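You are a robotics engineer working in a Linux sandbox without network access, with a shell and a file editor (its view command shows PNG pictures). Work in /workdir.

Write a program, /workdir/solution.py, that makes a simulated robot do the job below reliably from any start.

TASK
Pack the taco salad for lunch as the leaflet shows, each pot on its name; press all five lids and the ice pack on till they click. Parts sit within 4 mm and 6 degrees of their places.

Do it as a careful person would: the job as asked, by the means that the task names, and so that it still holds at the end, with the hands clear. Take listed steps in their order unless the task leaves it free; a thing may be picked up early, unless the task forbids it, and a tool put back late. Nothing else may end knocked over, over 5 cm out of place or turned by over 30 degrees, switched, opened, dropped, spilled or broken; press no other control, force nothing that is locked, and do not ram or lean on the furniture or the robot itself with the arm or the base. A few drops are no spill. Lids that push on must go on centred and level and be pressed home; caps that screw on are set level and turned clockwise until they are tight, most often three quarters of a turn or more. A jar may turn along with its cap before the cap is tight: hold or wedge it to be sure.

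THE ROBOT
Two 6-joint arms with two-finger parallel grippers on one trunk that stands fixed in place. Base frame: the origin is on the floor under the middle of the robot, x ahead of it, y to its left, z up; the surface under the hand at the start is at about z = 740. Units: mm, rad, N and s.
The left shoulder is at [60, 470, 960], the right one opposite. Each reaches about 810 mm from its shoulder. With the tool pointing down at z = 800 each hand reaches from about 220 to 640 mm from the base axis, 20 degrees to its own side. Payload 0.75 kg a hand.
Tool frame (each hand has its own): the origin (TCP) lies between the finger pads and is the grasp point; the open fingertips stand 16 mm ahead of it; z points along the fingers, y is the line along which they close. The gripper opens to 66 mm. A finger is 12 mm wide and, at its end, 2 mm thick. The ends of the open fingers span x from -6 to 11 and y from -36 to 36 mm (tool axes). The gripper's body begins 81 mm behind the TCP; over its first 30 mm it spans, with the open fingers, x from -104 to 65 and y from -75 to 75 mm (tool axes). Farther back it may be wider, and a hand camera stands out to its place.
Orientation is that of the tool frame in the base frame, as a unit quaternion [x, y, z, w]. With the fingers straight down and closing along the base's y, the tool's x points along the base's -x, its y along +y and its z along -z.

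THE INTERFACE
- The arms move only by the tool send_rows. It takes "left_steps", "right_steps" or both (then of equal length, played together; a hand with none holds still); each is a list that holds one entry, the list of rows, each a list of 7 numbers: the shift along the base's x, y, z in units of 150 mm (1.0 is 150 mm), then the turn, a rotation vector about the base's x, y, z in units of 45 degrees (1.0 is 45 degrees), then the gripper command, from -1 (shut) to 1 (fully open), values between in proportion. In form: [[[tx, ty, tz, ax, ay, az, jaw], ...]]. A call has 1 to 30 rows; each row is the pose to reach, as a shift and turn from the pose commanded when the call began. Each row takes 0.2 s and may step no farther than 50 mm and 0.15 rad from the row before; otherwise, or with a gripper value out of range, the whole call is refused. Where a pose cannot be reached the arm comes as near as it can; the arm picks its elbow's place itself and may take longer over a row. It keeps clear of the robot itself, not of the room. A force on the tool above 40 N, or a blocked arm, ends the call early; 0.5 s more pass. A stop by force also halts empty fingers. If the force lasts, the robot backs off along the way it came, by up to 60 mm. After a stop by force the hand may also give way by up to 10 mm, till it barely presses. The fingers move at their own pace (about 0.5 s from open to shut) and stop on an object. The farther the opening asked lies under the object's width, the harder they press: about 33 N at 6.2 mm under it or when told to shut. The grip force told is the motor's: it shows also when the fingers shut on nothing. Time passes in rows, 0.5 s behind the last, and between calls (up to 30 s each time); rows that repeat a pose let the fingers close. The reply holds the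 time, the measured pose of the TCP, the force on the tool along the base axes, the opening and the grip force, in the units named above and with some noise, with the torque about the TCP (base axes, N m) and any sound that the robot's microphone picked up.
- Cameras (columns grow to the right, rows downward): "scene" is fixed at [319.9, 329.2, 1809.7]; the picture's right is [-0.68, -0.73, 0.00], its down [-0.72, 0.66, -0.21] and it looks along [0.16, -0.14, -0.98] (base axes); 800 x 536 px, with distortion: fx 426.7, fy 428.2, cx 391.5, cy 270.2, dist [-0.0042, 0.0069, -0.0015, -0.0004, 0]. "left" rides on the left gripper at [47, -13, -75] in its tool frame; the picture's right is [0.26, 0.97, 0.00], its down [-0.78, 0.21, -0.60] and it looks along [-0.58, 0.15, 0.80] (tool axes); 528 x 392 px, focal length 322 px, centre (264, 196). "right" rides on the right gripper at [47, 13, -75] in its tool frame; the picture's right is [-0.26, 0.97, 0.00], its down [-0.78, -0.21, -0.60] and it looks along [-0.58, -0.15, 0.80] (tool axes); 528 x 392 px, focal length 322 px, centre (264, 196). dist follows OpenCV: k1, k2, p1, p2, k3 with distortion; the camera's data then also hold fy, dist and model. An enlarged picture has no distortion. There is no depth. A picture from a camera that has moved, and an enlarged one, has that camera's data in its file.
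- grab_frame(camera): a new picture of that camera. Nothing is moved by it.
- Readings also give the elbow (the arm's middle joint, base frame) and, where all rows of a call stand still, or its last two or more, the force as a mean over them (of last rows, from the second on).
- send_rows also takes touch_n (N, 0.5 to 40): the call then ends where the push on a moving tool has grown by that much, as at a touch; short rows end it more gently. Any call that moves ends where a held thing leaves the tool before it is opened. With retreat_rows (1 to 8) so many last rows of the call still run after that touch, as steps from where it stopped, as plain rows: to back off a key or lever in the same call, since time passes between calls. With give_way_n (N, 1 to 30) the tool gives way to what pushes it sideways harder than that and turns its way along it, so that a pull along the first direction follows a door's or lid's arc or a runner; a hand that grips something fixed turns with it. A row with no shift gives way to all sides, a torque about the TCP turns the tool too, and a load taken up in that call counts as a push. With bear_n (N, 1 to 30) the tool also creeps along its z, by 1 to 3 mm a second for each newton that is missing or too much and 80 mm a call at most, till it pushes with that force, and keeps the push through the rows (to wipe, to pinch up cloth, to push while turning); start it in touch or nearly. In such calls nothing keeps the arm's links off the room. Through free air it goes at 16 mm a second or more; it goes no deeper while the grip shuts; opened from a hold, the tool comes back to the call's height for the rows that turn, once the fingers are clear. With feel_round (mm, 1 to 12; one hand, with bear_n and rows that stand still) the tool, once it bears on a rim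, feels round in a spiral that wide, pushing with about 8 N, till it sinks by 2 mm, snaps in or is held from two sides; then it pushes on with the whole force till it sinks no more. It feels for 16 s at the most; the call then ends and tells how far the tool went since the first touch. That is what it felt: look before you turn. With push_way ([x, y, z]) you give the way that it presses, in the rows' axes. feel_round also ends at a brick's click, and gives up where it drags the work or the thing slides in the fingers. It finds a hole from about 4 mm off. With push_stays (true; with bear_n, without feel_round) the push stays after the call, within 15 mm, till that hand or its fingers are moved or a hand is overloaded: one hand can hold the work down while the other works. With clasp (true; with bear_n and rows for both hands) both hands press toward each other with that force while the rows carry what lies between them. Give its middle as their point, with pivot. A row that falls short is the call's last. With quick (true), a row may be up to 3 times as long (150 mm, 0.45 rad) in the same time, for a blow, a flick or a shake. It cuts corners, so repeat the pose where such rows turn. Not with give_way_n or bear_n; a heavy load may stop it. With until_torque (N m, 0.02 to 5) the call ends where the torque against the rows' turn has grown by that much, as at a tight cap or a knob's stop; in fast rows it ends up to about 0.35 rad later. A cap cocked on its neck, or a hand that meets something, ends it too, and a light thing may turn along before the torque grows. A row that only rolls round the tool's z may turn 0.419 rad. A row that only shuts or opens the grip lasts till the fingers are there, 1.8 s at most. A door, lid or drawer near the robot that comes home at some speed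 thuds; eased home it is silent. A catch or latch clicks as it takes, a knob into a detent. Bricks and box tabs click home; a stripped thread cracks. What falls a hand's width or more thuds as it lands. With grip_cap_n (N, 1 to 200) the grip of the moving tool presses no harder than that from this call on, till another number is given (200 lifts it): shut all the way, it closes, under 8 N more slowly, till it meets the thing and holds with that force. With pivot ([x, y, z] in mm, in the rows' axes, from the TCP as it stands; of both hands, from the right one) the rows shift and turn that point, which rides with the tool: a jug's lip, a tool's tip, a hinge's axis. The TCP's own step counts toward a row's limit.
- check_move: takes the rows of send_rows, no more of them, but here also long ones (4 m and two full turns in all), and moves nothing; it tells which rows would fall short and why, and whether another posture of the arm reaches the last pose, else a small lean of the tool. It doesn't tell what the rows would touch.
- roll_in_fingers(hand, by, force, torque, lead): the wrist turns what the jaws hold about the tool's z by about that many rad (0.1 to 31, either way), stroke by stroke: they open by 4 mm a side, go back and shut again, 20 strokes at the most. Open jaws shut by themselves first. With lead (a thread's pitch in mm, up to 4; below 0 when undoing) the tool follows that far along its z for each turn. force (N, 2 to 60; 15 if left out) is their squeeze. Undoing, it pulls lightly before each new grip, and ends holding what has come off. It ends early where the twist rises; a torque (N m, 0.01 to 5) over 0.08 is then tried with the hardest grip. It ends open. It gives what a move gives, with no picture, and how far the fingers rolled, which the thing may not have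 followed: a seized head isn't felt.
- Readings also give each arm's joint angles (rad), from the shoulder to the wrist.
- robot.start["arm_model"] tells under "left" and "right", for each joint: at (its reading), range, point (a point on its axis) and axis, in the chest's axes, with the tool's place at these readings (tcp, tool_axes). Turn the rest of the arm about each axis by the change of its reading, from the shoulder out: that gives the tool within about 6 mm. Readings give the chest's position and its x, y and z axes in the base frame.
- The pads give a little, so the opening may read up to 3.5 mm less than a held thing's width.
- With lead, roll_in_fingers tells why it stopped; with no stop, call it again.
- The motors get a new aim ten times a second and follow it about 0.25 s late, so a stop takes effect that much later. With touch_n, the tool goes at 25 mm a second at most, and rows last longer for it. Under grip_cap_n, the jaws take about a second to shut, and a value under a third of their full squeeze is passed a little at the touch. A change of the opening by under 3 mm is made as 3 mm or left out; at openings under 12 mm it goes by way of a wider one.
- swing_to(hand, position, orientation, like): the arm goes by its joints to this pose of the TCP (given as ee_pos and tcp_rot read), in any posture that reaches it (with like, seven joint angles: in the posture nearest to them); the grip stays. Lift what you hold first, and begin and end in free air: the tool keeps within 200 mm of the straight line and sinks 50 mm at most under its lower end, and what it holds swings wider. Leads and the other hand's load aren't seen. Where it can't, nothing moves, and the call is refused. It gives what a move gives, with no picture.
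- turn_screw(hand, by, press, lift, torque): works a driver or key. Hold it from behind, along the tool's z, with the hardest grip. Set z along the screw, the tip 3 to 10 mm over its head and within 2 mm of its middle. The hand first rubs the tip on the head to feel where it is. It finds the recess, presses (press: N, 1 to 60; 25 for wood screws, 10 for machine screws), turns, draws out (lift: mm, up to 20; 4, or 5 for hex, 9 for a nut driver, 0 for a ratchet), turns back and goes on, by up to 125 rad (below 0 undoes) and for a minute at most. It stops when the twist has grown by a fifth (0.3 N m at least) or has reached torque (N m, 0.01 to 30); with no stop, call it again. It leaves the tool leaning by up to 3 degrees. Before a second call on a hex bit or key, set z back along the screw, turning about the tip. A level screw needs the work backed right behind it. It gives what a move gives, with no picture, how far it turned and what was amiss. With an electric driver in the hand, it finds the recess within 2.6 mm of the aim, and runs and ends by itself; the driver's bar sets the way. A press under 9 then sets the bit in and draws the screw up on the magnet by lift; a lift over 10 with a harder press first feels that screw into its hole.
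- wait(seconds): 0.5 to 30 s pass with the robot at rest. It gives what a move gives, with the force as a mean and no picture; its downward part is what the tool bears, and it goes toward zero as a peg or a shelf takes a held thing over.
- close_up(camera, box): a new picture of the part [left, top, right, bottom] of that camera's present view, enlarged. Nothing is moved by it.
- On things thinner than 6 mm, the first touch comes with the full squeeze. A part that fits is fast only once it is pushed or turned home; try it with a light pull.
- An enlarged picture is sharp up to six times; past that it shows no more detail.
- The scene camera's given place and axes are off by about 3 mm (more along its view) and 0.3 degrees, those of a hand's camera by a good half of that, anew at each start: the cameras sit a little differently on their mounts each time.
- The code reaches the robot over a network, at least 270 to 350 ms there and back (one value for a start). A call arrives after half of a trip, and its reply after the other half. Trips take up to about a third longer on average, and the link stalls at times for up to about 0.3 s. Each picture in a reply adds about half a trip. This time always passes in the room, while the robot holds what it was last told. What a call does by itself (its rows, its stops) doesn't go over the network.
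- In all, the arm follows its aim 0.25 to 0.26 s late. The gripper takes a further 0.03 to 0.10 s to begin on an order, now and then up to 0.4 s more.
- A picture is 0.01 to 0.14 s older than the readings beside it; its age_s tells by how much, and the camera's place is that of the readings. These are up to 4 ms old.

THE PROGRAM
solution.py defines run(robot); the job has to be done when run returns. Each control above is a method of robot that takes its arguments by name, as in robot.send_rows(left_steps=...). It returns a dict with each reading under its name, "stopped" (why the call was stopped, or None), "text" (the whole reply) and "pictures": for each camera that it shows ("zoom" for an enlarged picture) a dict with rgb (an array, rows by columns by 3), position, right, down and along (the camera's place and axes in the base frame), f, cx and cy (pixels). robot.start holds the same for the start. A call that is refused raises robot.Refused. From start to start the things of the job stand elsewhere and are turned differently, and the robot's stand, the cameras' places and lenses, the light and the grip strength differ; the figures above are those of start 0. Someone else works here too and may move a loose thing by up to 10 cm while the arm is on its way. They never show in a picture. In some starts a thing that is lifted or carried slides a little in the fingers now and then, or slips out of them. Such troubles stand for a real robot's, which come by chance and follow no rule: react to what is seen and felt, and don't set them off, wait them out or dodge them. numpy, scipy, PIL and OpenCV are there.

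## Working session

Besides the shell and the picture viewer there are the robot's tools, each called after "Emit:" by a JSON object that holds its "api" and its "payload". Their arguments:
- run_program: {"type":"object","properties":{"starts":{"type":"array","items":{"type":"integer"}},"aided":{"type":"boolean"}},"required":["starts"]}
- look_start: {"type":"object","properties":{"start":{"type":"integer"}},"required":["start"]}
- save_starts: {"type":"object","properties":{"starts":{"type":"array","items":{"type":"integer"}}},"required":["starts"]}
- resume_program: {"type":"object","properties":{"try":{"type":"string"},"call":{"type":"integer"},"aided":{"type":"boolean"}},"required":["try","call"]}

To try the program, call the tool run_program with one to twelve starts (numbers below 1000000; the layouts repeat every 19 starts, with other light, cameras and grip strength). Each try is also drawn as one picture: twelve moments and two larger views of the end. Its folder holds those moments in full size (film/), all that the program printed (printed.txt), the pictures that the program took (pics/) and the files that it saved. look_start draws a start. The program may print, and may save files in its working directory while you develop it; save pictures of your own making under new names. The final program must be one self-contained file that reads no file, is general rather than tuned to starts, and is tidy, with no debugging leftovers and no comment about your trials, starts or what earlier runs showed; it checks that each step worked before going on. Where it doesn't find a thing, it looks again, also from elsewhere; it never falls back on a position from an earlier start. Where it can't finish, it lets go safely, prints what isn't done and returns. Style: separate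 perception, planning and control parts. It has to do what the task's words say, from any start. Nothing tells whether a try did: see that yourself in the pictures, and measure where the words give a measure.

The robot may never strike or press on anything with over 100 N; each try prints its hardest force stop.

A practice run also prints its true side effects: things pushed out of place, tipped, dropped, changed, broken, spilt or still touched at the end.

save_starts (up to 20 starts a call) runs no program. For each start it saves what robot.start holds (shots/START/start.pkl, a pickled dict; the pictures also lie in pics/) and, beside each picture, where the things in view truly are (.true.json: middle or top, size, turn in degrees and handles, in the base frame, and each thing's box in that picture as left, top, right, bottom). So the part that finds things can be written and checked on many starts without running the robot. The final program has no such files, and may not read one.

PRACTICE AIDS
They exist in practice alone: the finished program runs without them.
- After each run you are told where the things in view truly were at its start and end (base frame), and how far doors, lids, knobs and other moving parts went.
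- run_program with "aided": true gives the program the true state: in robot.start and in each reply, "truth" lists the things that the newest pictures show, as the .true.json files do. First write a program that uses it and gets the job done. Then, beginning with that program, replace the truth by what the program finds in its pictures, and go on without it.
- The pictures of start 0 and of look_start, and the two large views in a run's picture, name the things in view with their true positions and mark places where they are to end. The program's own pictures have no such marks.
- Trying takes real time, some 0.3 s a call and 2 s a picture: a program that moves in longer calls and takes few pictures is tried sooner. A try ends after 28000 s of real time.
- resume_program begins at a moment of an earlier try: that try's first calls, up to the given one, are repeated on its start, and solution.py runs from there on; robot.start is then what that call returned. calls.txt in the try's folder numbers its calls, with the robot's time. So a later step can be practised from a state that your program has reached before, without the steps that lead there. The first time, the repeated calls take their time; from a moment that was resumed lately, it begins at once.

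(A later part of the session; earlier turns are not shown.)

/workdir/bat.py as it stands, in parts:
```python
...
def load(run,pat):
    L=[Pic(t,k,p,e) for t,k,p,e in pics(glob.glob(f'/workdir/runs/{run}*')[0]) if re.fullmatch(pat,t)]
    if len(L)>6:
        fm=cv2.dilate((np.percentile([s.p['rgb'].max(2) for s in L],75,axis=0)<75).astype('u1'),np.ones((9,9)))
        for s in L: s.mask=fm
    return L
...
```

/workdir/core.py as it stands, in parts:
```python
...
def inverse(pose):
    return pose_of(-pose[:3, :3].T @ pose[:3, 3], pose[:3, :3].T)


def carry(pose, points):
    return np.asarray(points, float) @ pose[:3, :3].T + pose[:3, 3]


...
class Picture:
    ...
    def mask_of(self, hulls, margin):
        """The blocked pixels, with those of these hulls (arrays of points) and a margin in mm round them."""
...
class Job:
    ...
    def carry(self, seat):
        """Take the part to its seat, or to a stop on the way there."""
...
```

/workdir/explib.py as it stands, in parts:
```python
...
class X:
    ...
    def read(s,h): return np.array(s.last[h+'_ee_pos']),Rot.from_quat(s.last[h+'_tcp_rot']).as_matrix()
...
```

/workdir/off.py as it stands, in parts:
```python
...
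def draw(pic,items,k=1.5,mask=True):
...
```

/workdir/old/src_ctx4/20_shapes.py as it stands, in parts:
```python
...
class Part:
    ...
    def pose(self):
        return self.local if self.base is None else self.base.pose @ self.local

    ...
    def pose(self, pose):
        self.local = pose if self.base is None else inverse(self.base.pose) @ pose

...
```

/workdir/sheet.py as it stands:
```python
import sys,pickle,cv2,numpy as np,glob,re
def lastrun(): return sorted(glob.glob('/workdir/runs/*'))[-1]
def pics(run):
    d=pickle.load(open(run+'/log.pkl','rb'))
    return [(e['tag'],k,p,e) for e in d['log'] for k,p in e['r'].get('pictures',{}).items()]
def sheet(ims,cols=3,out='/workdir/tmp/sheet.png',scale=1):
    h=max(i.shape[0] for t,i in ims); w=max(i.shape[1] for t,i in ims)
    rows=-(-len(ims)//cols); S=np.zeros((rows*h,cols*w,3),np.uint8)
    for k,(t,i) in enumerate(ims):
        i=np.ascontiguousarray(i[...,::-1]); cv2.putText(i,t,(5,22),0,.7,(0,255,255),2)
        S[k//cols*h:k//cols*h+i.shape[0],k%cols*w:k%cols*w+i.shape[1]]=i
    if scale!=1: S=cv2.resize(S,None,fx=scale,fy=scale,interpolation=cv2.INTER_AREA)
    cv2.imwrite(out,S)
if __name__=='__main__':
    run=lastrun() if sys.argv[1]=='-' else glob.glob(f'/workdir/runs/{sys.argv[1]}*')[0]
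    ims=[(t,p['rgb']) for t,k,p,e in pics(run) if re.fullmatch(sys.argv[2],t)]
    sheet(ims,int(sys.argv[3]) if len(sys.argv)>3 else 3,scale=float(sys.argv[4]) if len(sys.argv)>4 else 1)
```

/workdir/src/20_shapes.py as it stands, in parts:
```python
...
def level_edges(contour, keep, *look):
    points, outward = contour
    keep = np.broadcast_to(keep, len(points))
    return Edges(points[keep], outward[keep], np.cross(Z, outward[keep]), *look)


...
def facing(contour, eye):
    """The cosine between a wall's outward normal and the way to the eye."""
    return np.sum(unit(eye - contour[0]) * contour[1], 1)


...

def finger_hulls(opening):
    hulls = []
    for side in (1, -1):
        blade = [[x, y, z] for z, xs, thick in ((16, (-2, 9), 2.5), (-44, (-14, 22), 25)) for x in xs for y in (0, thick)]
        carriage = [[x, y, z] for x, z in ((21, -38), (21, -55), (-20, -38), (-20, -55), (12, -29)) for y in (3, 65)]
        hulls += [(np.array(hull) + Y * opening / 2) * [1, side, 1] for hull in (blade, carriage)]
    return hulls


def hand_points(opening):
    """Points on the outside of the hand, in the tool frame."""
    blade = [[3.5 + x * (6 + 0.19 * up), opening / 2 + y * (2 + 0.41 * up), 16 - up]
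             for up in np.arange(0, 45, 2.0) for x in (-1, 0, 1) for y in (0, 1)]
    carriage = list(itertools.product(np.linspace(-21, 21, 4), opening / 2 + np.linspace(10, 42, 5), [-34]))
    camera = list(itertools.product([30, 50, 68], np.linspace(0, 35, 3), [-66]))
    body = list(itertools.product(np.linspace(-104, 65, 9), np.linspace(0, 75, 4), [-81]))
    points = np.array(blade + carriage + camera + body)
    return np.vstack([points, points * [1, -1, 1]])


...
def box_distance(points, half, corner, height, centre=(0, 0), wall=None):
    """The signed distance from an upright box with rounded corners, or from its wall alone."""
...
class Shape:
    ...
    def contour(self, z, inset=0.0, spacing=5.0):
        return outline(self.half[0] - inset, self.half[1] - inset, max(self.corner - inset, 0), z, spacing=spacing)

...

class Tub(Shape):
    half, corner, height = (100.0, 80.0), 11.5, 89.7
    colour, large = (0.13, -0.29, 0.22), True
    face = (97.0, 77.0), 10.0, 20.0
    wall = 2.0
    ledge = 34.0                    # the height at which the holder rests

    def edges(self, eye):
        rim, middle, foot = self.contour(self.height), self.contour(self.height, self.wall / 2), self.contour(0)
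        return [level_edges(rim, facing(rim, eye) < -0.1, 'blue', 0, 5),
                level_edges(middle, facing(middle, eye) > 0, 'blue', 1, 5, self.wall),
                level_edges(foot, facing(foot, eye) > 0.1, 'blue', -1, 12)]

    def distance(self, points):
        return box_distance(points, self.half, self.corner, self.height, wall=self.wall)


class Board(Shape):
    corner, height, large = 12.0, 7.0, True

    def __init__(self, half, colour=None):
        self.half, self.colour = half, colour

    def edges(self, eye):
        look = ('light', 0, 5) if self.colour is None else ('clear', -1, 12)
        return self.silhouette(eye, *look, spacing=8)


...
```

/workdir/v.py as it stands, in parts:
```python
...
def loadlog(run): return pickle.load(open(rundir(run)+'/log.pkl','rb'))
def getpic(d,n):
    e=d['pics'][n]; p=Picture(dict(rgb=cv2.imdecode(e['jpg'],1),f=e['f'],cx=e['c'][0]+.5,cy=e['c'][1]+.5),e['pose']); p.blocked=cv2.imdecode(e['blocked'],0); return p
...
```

```bash
cd /workdir && cat off.py && grep -n "fork" runs/017_start16/printed.txt | cut -c1-170 | head -30; cat tmp/scans.py
```

```text
"offline use of core.py on logged pictures"
import pickle,glob,re,json,time,sys
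from core import *
from sheet import sheet
np.set_printoptions(suppress=True,linewidth=200,precision=2,sign=' ')
class Fake:
    def __init__(s,start): s.start=start
def rundir(run): return (glob.glob(f'/workdir/runs/{run}') or glob.glob(f'/workdir/runs/{run[:3]}_start{run[4:]}') or glob.glob(f'/workdir/runs/{run}*'))[0]
def loadrun(run):
    d=pickle.load(open(rundir(run)+'/log.pkl','rb')); rb=Fake(d['start'])
    return d,{h:Arm(rb,h) for h in('left','right')}
def shots(d,pat):
    return [(e['tag'],k,p,e['state']) for e in d['log'] for k,p in e['r'].get('pictures',{}).items() if re.fullmatch(pat,e['tag'])]
def handpic(arm,shot,state):
    arm.take(state); pic=Picture(shot,arm.pose@arm.mount)
    pic.blocked=pic.mask_of([carry(arm.pose,h) for h in finger_hulls(arm.opening)],1.0); return pic
def truths(layout): return json.load(open(f'/workdir/shots/{layout}/pics/000_scene.true.json'))['things']
def tpose(t): return flat_pose([*t['centre'][:2],t['foot_top_z'][0]],t['yaw']*DEG)
def truth(layout,name): return [tpose(t) for t in truths(layout) if t['name']==name]
def draw(pic,items,k=1.5,mask=True):
    im=cv2.resize(pic.rgb,None,fx=k,fy=k,interpolation=cv2.INTER_CUBIC)
    if mask:
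        cs,_=cv2.findContours(cv2.resize(pic.blocked,None,fx=k,fy=k,interpolation=cv2.INTER_NEAREST),cv2.RETR_LIST,cv2.CHAIN_APPROX_NONE); cv2.drawContours(im,cs,-1,(0,255,0),1)
    for shape,pose in items:
        for e in shape.edges(carry(inverse(pose),pic.pose[:3,3])):
            for u in pic.project(carry(pose,e.points)):
                u=((u+.5)*k-.5).round().astype(int)
                if 0<=u[0]<im.shape[1]-1 and 0<=u[1]<im.shape[0]-1: im[u[1]:u[1]+2,u[0]:u[0]+2]=(255,0,255)
    return im
def fmt(step): return np.r_[step[:3],step[3:]/DEG]
from scipy.optimize import least_squares
def tune(shape,names,views,rounds=3,common=None):
    """views: [pic,pose,spread,hulls]; names: attr or attr[i]. common: spread of a step shared by all views"""
    def get(n): return eval('s.'+n,dict(s=shape))
    def put(n,v):
        if '[' in n: a,i=n[:-1].split('['); t=list(getattr(shape,a)); t[int(i)]=v; setattr(shape,a,tuple(t))
        else: setattr(shape,n,v)
    for rd in range(rounds):
        H=np.eye(len(names))*.3; g=np.zeros(len(names)); rs=[]
        for pic,T,S,hulls in views:
            f=fit_pose(pic,shape,T,S,hulls)
            if f.support<.5 or f.sought<25: continue
            mask=pic.mask_of(hulls,1.5); offs=np.arange(-3,3.1,.25); resp,sl=edge_responses(pic,shape,f.pose,mask,offs)
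            k=resp.argmax(1); r=offs[k]; w=(resp.max(1)>.7)/(1+(r/1.)**2)**2; rs.append(abs(r[w>0]))
            eye=carry(inverse(f.pose),pic.pose[:3,3]); pts=lambda:np.vstack([e.points for e in shape.edges(eye)])
            P0=pts(); W=carry(f.pose,P0); seen=pic.shows(pic.project(W),mask)&((W-pic.pose[:3,3])@pic.pose[:3,2]>20); J=[]
            for n in names:
                v=get(n); put(n,v+1e-5); P1=pts(); put(n,v)
                J.append((((P1-P0)/1e-5@f.pose[:3,:3].T)[seen]*sl[:,:3]).sum(1) if P1.shape==P0.shape else 0*r)
            J=np.array(J).T; K=np.linalg.inv(S); A=sl.T@(sl*w[:,None])+K; B=J.T@(sl*w[:,None]); gp=sl.T@(w*r)+K@step_between(f.pose,T)
            H+=J.T@(J*w[:,None])-B@np.linalg.solve(A,B.T); g+=J.T@(w*r)-B@np.linalg.solve(A,gp)
        dx=np.linalg.solve(H,g)
        for n,e in zip(names,dx): put(n,get(n)+e)
        print({n:round(float(get(n)),2) for n in names},len(rs),'mean px',np.concatenate(rs).mean().round(3))
    print('sd',np.sqrt(np.diag(np.linalg.inv(H))))
10:   #14 find fork True 90/90 [312.3 -159.8 745.0 y-86 t0.4]
430:STEP #509 t 1013 carry fork
431: PLAN fork [314.2 -160.6 745.0 y-86 t0.4] right cost 7.7 lean 6 pt (-8, 0, 7) head 94 stop False cpu 0.1
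432:   #511 see fork True *87/89 [ 0.4 -0.3  2.2 -0.3  0.4  0.1] -> [314.3 -160.3 746.1 y-86 t0.6]
433:   #514 see fork True *59/59 [ 0.  -0.7 -0.9 -0.9  0.2 -0.1] -> [314.4 -160.6 745.2 y-86 t1.3]
440:   #523 see fork(held) None 15/15  -> [314.9 -160.6 769.3 y-86 t1.6]
441:Trouble: the fork is not seen where it should be
448:   #540 see fork(held) None 15/15  -> [316.4 -158.8 761.0 y-86 t0.4]
456:STEP #551 t 1090 carry fork
457: PLAN fork [313.8 -161.8 745.8 y-86 t0.0] right cost 3.2 lean 6 pt (-8, 0, 7) head 94 stop False cpu 0.1
458:   #553 see fork True *88/89 [ 0.4 -1.2  1.5 -0.9  0.5 -0.1] -> [314.1 -162.2 746.4 y-86 t0.7]
459:   #556 see fork True *59/59 [-0.4 -0.2 -0.8 -0.3  0.  -0.1] -> [313.9 -162.3 745.7 y-86 t1.0]
466:   #565 see fork(held) None 15/15  -> [312.3 -162.6 772.2 y-86 t1.1]
467:Trouble: the fork is not seen where it should be
474:   #582 see fork(held) None 15/15  -> [313.5 -161.9 759.8 y-86 t0.2]
481:STEP #592 t 1160 carry fork
482: PLAN fork [315.1 -160.5 745.4 y-86 t0.0] right cost 4.5 lean 6 pt (-8, 0, 7) head 94 stop False cpu 0.1
483:   #594 see fork True *89/90 [-0.3 -0.8  1.4 -1.   0.6 -0.2] -> [315.0 -160.7 746.1 y-86 t0.8]
484:   #597 see fork True *59/59 [-0.4 -0.1 -0.8 -0.2  0.   0. ] -> [314.8 -160.7 745.5 y-86 t1.0]
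493:   #608 see fork(held) None 16/16  -> [314.6 -161.4 769.1 y-86 t1.1]
494:Trouble: the fork is not seen where it should be
501:   #625 see fork(held) None 16/16  -> [314.8 -162.1 760.7 y-86 t0.1]
507:STEP #634 t 1233 carry fork
508: PLAN fork [316.9 -159.7 745.3 y-86 t0.0] right cost 5.6 lean 6 pt (-8, 0, 7) head 94 stop False cpu 0.1
509:   #636 see fork True *88/89 [-0.2 -0.8  2.  -0.7  0.8 -0.2] -> [316.8 -159.9 746.3 y-86 t0.6]
510:   #639 see fork True *60/60 [ 0.3  0.1 -1.2 -0.4 -0.1 -0.1] -> [316.9 -159.8 745.4 y-86 t0.8]
515:   #646 see fork(held) None 16/16  -> [316.2 -159.4 769.8 y-87 t1.1]
516:Trouble: the fork is not seen where it should be
523:   #663 see fork(held) None 16/16  -> [316.6 -161.0 758.9 y-86 t0.4]
532:STEP #675 t 1304 carry fork
from v import *
import os
def load_tiles(d):
    e=pickle.load(open(d+'/scan.pkl','rb'))
    for s in e['shots']: s['rgb']=cv2.imdecode(s['rgb'],1)
    T=e['truth']; return e['shots'],T['things'] if isinstance(T,dict) else T,e['start']
def scans():
    for d in sorted(glob.glob('/workdir/runs/*/scan.pkl'),key=lambda d:int(re.search(r'start(\d+)',d).group(1))):
        s=int(re.search(r'start(\d+)',d).group(1)); shots,T,start=load_tiles(os.path.dirname(d))
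        yield s,view_from_above([Picture(x) for x in shots]),T,start
if __name__=='__main__':
    ims=[]
    for s,v,T,_ in scans(): ims.append((str(s),cv2.resize(v.rgb,None,fx=.38,fy=.38,interpolation=cv2.INTER_AREA))); print(s,v.pose[:3,3])
    sheet(ims,3)
```

```bash
cd /workdir && ./r v.py 017_16 523 565 k=2.2 cols=1 && grep -n "held" runs/017_start*/printed.txt | awk '{print $3,$4,$5,$6}' | sort | uniq -c | sort -k2 | head -80 | cut -c1-80 | column -c 200
```

```text
bash: column: command not found
```

View /workdir/tmp/sheet.png

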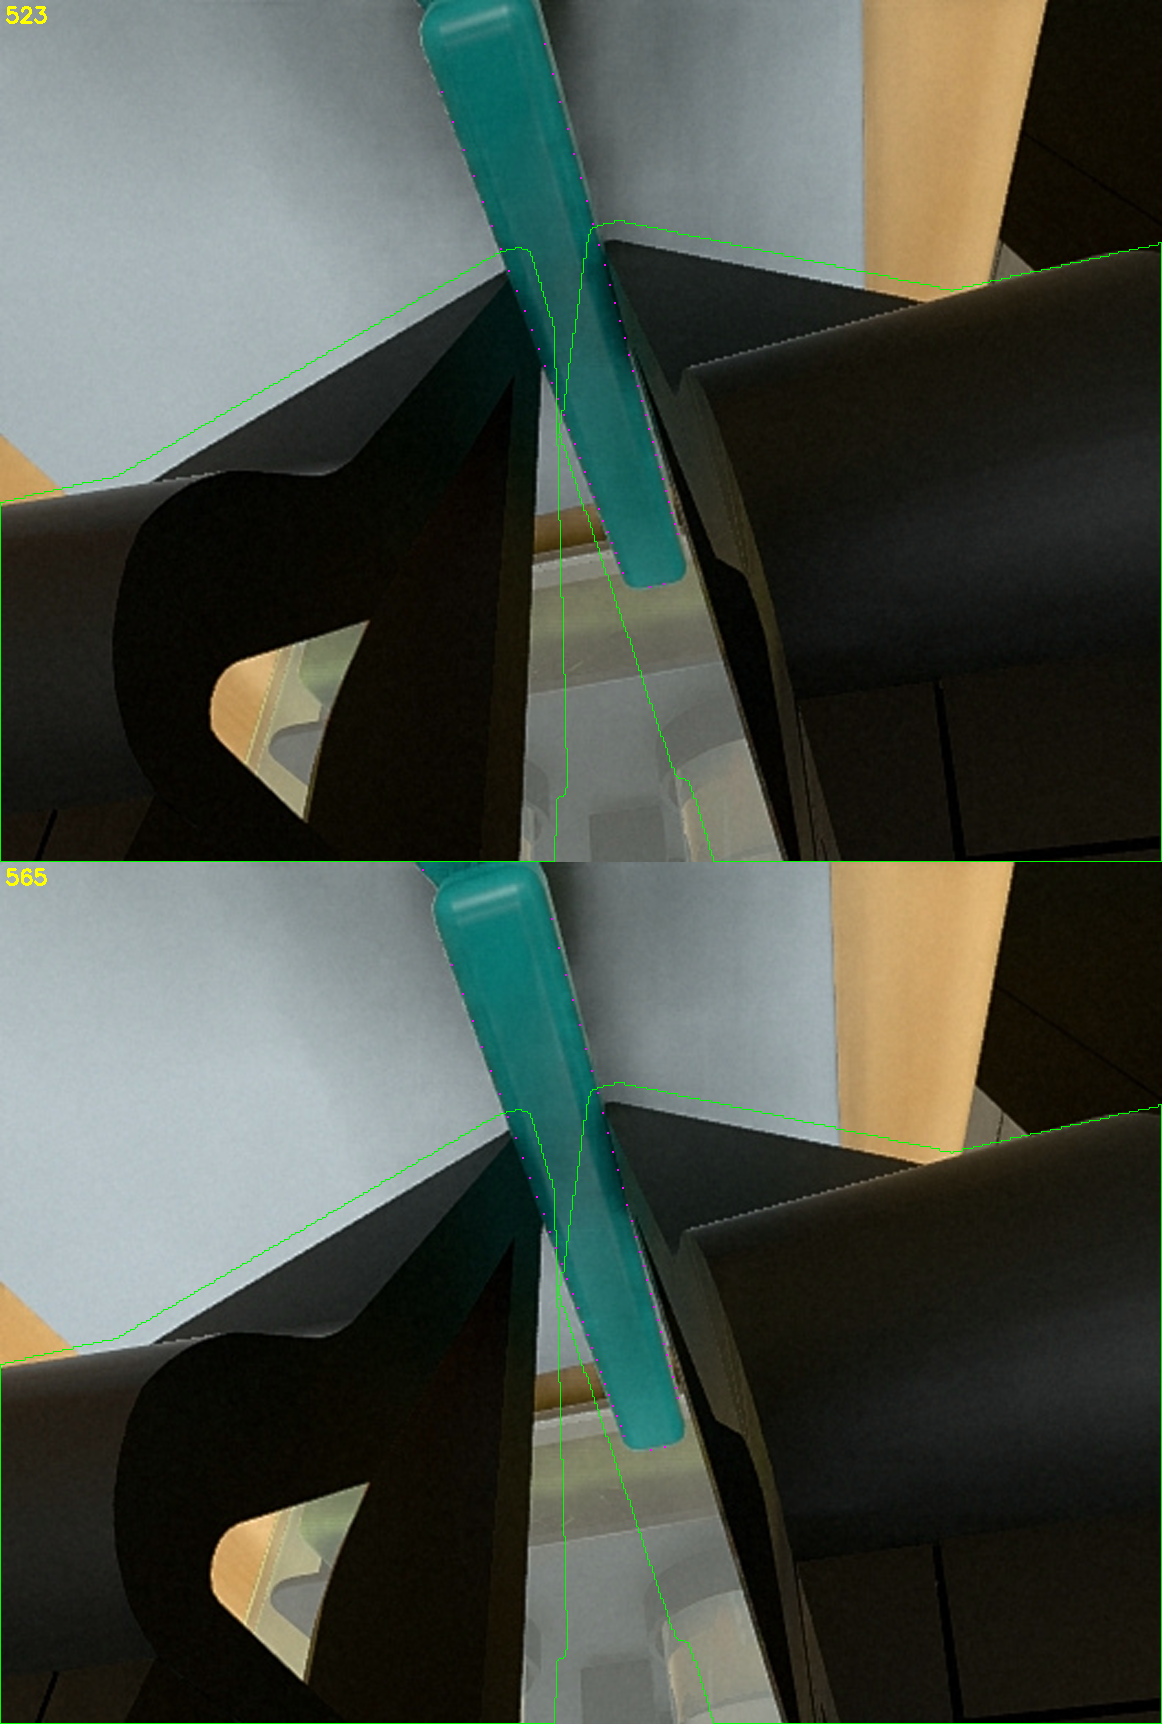

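```bash
cd /workdir && python3 - <<'E'
import re
p='src/20_shapes.py'; s=open(p).read()
a=s.index('def finger_hulls'); b=s.index('def hand_points')
s=s[:a]+'''def finger_hulls(opening):
    blade = [[x, y, z] for z, xs, ys in ((16, (-1.5, 8.5), (1, 3)), (-24, (-9.5, 16.5), (1, 18))) for x in xs for y in ys]
    root = [[x, y, z] for z, xs, ys in ((-24, (-9.5, 16.5), (3, 18)), (-50, (-14, 17), (3, 27))) for x in xs for y in ys]
    carriage = [[x, y, z] for x, z in ((22, -38), (21, -55), (-20, -38), (-20, -55), (13, -28)) for y in (7, 65)]
    return [(np.array(hull) + Y * opening / 2) * [1, side, 1] for side in (1, -1) for hull in (blade, root, carriage)]


'''+s[b:]
a=s.index('class Tub(Shape)'); b=s.index('class Board')
s=s[:a]+'''class Tub(Shape):
    half, corner, height = (100.1, 80.1), 11.8, 89.7
    colour, large = (0.13, -0.29, 0.22), True
    face = (97.0, 77.0), 10.0, 20.0
    wall = 3.2
    ledge = 34.0                    # the height at which the holder rests

    def edges(self, eye):
        foot = self.contour(0)
        return [level_edges(self.contour(self.height), True, 'blue', -1, 5),
                level_edges(self.contour(self.height, self.wall), True, 'blue', 1, 3),
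                level_edges(foot, facing(foot, eye) > 0.1, 'blue', -1, 12)]

    def distance(self, points):
        return box_distance(points, self.half, self.corner, self.height, wall=self.wall)


'''+s[b:]
open(p,'w').write(s)
E
cat > tmp/m.py <<'E'
from v import *
ims=[]
for run,pick in (('017_16',None),('017_32',None)):
    d=loadlog(run); seen={}
    for n,e in d['pics'].items():
        st=e['state']
        if st: seen.setdefault((st['side'],round(st['opening']/8),st['load']),n)
    print(seen)
    for k,n in seen.items():
        st=d['pics'][n]['state']; p=getpic(d,n); hand=p.pose@inverse(st['mount']); p.blocked[:]=0
        p.blocked=p.mask_of([carry(hand,h) for h in finger_hulls(st['opening'])],0.7)
        p.rgb=(255*(p.rgb/255)**.7).astype(np.uint8)
        if run=='017_32' and k[2] not in('fork','tub lid','holder') : continue
        if k[2] and 'pot' in k[2] and k[2] not in ('mince pot','pot lid'): continue
        ims.append((f'{n} {k}',draw(p,[],1)))
sheet(ims[:12],3)
E
./r tmp/m.py
```

```text
{('right', 8, None): 24, ('left', 8, None): 35, ('left', 1, 'holder'): 75, ('left', 6, 'mince pot'): 123, ('left', 6, 'beans pot'): 164, ('left', 6, 'tomato pot'): 202, ('left', 6, 'cheese pot'): 239, ('right', 7, 'pot lid'): 284, ('right', 6, 'pot lid'): 395, ('right', 1, 'fork'): 523}
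{('right', 8, None): 44, ('left', 8, None): 55, ('left', 1, 'holder'): 102, ('left', 6, 'mince pot'): 150, ('left', 6, 'beans pot'): 187, ('left', 6, 'tomato pot'): 224, ('left', 6, 'cheese pot'): 265, ('right', 7, 'pot lid'): 308, ('right', 1, 'fork'): 552, ('right', 7, 'tub lid'): 600}
```

View /workdir/tmp/sheet.png

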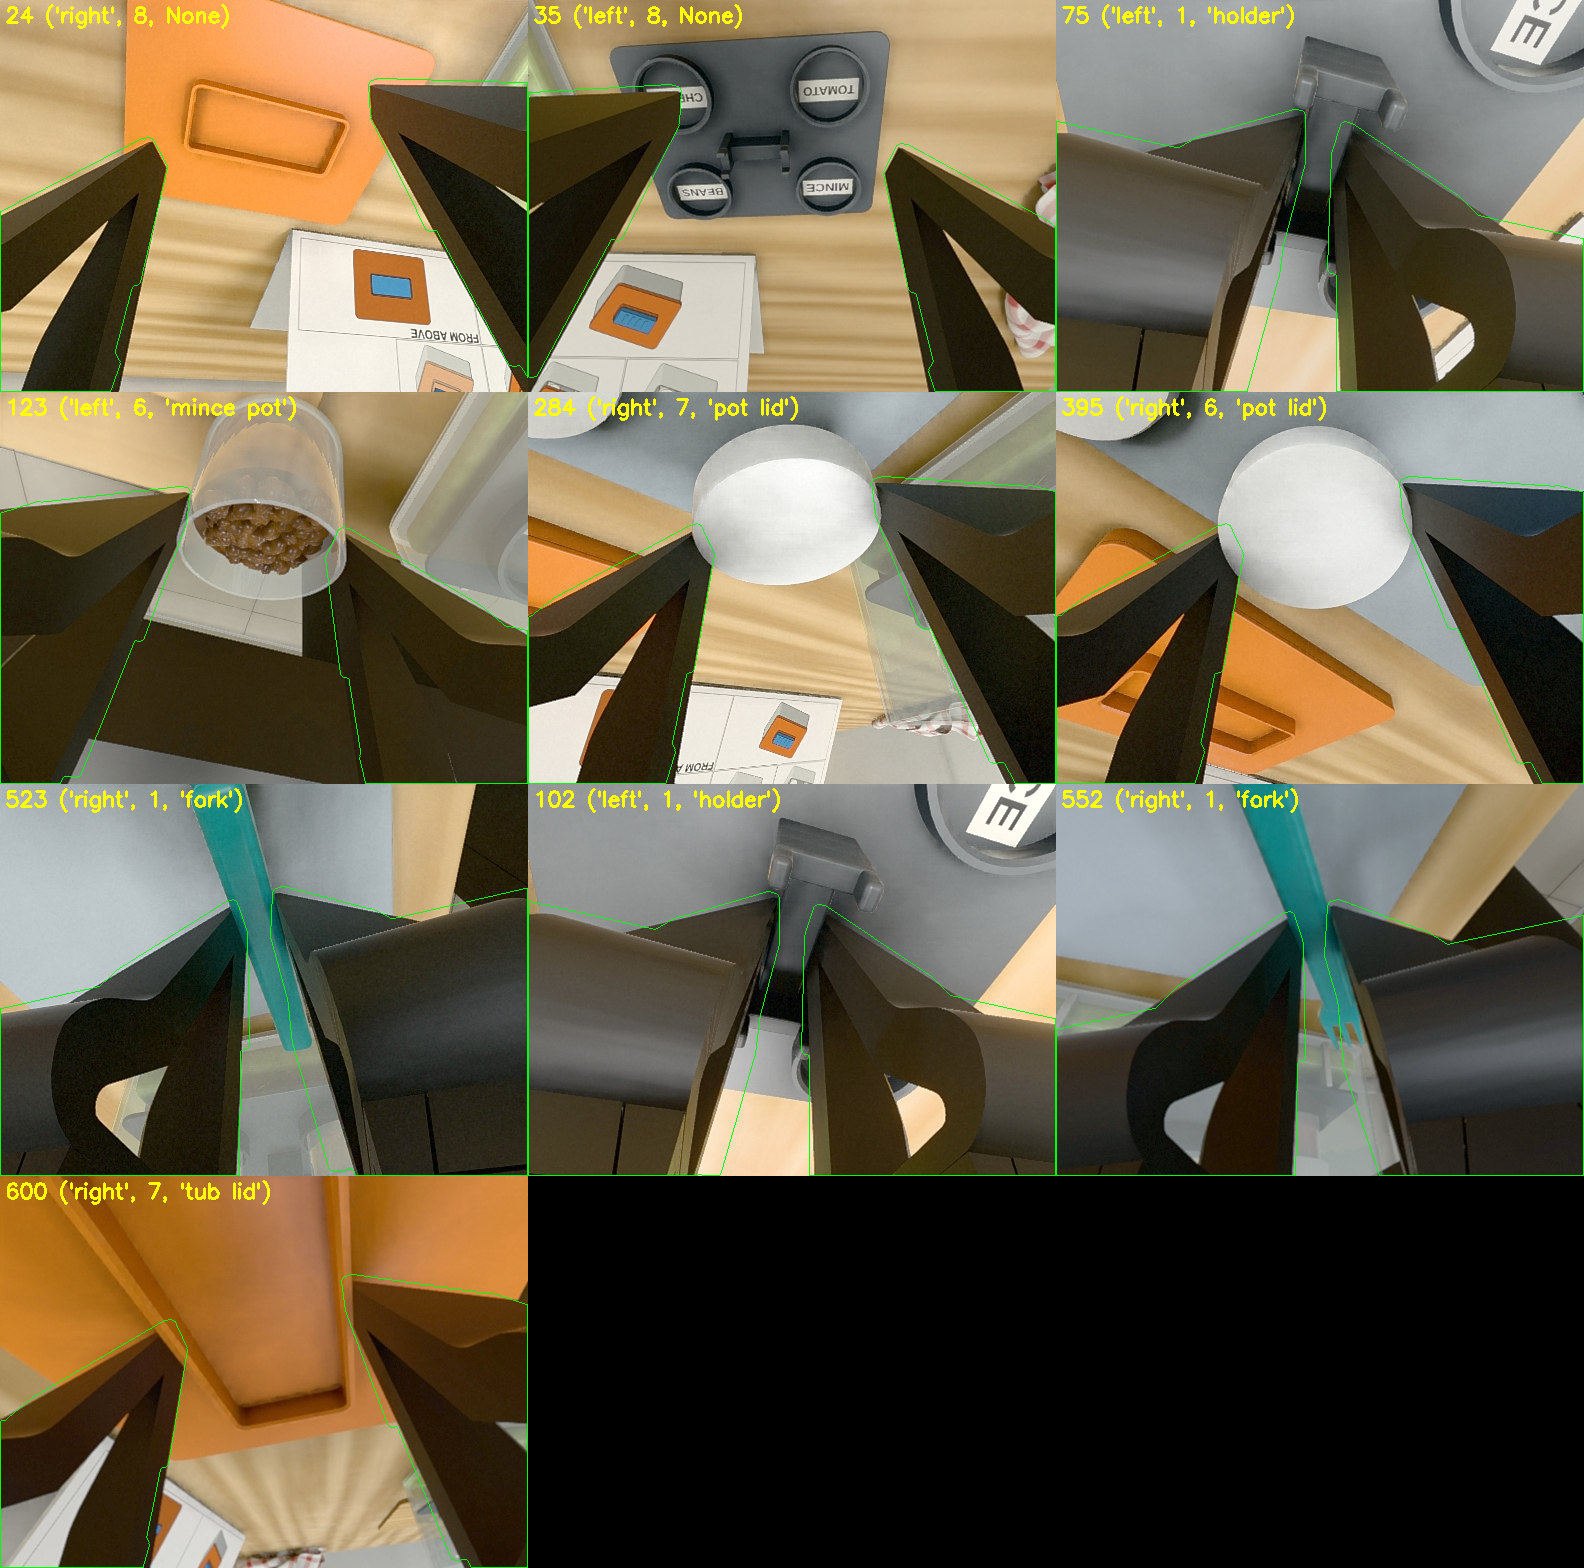

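```bash
cd /workdir && grep -n "board" runs/017_start32/printed.txt | cut -c1-150 | head -40; python3 - <<'E'
import json
for l in range(19):
    T=json.load(open(f'/workdir/shots/{l}/pics/000_scene.true.json'))['things']
    if l==0: print([t['name'] for t in T])
    print(l,[(t['name'][:6],t['size'][0],[round(c) for c in t['centre'][:2]],round(t['yaw'])) for t in T if t['name'] in('prep board','salad tub','tub lid','pot holder')])
E
```

```text
15:   #9 find grey board False 11/107 11/107 6/71 6/71 0/75 0/75 3/49 3/49
16:   #9 find wooden board False 42/84 42/84 46/90 46/90 30/44 30/44 29/84 29/84
28:   #15 find grey board False 0/55 0/55 9/48 9/48 2/42 2/42 2/62 2/62
29:   #15 find wooden board False 50/81 50/81 38/69 38/69 33/46 33/46 24/31 24/31
37:   #23 find grey board False 0/89 0/89 38/52 38/52 1/66 1/66 15/32 15/32
38:   #23 find wooden board False 29/50 29/50
42:   #32 find grey board False 0/67 0/67 2/62 2/62 12/66 12/66
43:   #32 find wooden board True 29/32 [193.5 97.4 740.0 y91 t0.0]
45:   #42 find grey board True 65/67 [416.2 -238.1 740.0 y90 t0.0]
683:   #769 see grey board True *48/85 48/85 [ 0.5 -0.5  1.3 -0.3 -0.4 -0.1] -> [413.1 -231.7 739.9 y90 t0.0]
684:   #769 see wooden board True 36/45 *36/46 [  7.   14.5   5.3   0.4   0.2   0.8] -> [200.4 111.0 740.0 y91 t0.0]
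718:   #880 see grey board True *50/86 50/86 [ 0.5 -0.6 -0.4 -0.4 -0.4  0. ] -> [412.9 -232.7 739.9 y90 t0.0]
719:   #880 see wooden board True *32/44 33/44 [ 0.2 -0.6  2.4  0.3  0.1  0. ] -> [200.6 111.8 740.0 y91 t0.0]
753:   #993 see grey board True *50/85 50/85 [ 0.4 -0.6 -0.2 -0.4 -0.4  0. ] -> [412.8 -232.7 739.9 y90 t0.0]
754:   #993 see wooden board True *33/44 33/44 [ 0.  -1.4  2.4  0.3  0.1 -0. ] -> [200.5 112.5 740.0 y91 t0.0]
['salad tub', 'pot holder', 'mince pot', 'bean pot', 'tomato pot', 'cheese pot', 'travel fork', 'pot lid', 'pot lid', 'pot lid', 'pot lid', 'tub lid', 'ice pack', 'prep board', 'prep board']
0 [('salad ', 200.0, [625, 158], -9), ('pot ho', 191.0, [652, 387], -95), ('tub li', 208.0, [663, -68], -83), ('prep b', 290.0, [463, -130], -90), ('prep b', 220.0, [440, 393], -86)]
1 [('salad ', 200.0, [641, 150], 12), ('pot ho', 191.0, [664, 370], -98), ('tub li', 208.0, [675, -105], -87), ('prep b', 290.0, [461, -130], -89), ('prep b', 220.0, [460, 400], -90)]
2 [('salad ', 200.0, [503, 49], -98), ('pot ho', 191.0, [566, 305], -90), ('tub li', 208.0, [594, -303], -77), ('prep b', 220.0, [360, 300], -90), ('prep b', 290.0, [351, -238], -85)]
3 [('salad ', 200.0, [568, 89], -172), ('pot ho', 191.0, [650, 345], -90), ('tub li', 208.0, [706, -169], 7), ('prep b', 290.0, [456, -183], -87)]
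4 [('salad ', 200.0, [478, 60], -88), ('pot ho', 191.0, [561, 335], 70), ('tub li', 208.0, [565, -195], -90), ('prep b', 290.0, [368, -225], -93), ('prep b', 220.0, [360, 300], -90)]
5 [('salad ', 200.0, [544, 46], -93), ('pot ho', 191.0, [624, 306], -90), ('tub li', 208.0, [615, -195], -90), ('prep b', 290.0, [413, -230], -90), ('prep b', 220.0, [424, 298], -83)]
6 [('salad ', 200.0, [532, 50], 101), ('pot ho', 191.0, [588, 296], -88), ('tub li', 208.0, [608, -207], -90), ('prep b', 290.0, [410, -230], -88), ('prep b', 220.0, [410, 300], -90)]
7 [('salad ', 200.0, [494, -9], -90), ('pot ho', 191.0, [577, 316], -18), ('tub li', 208.0, [556, -244], -90), ('prep b', 220.0, [342, 228], -92), ('prep b', 290.0, [358, -289], -91)]
8 [('salad ', 200.0, [574, 69], 173), ('pot ho', 191.0, [606, 300], -90), ('tub li', 208.0, [618, -164], -92), ('prep b', 220.0, [410, 300], -90), ('prep b', 290.0, [405, -220], -88)]
9 [('salad ', 200.0, [538, 193], 172), ('pot ho', 191.0, [570, 410], -99), ('tub li', 208.0, [560, -153], -80), ('prep b', 290.0, [356, -66], -90), ('prep b', 220.0, [360, 450], -90)]
10 [('salad ', 200.0, [543, 34], -4), ('pot ho', 191.0, [558, 294], -96), ('tub li', 208.0, [565, -180], -94), ('prep b', 290.0, [370, -225], -90), ('prep b', 220.0, [357, 287], -95)]
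11 [('salad ', 200.0, [554, 5], -25), ('pot ho', 191.0, [600, 245], -90), ('tub li', 208.0, [695, -337], 16), ('prep b', 220.0, [410, 250], -90), ('prep b', 290.0, [396, -276], -88)]
12 [('salad ', 200.0, [577, 45], -14), ('pot ho', 191.0, [614, 266], -85), ('tub li', 208.0, [632, -301], 82), ('prep b', 290.0, [413, -230], -90), ('prep b', 220.0, [410, 300], -90)]
13 [('salad ', 200.0, [589, 46], -174), ('pot ho', 191.0, [593, 300], -89), ('tub li', 208.0, [616, -249], -86), ('prep b', 220.0, [413, 285], -92), ('prep b', 290.0, [413, -230], -90)]
14 [('salad ', 200.0, [529, 55], 24), ('pot ho', 191.0, [600, 295], -90), ('tub li', 208.0, [643, -307], -58), ('prep b', 290.0, [413, -230], -90), ('prep b', 220.0, [415, 303], -87)]
15 [('salad ', 200.0, [501, -68], -89), ('pot ho', 191.0, [575, 173], -93), ('tub li', 208.0, [565, -295], -90), ('prep b', 220.0, [360, 200], -90), ('prep b', 290.0, [363, -330], -90)]
16 [('salad ', 200.0, [470, 52], -89), ('pot ho', 191.0, [554, 283], -88), ('tub li', 208.0, [562, -204], -93), ('prep b', 290.0, [356, -227], -87), ('prep b', 220.0, [360, 300], -90)]
17 [('salad ', 200.0, [571, 59], 156), ('pot ho', 191.0, [623, 298], -96), ('tub li', 208.0, [635, -283], -172), ('prep b', 290.0, [413, -230], -90), ('prep b', 220.0, [390, 304], -92)]
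18 [('salad ', 200.0, [604, 149], -89), ('pot ho', 191.0, [678, 405], -90), ('tub li', 208.0, [658, -107], -89), ('prep b', 290.0, [465, -132], -89), ('prep b', 220.0, [481, 400], -102)]
```

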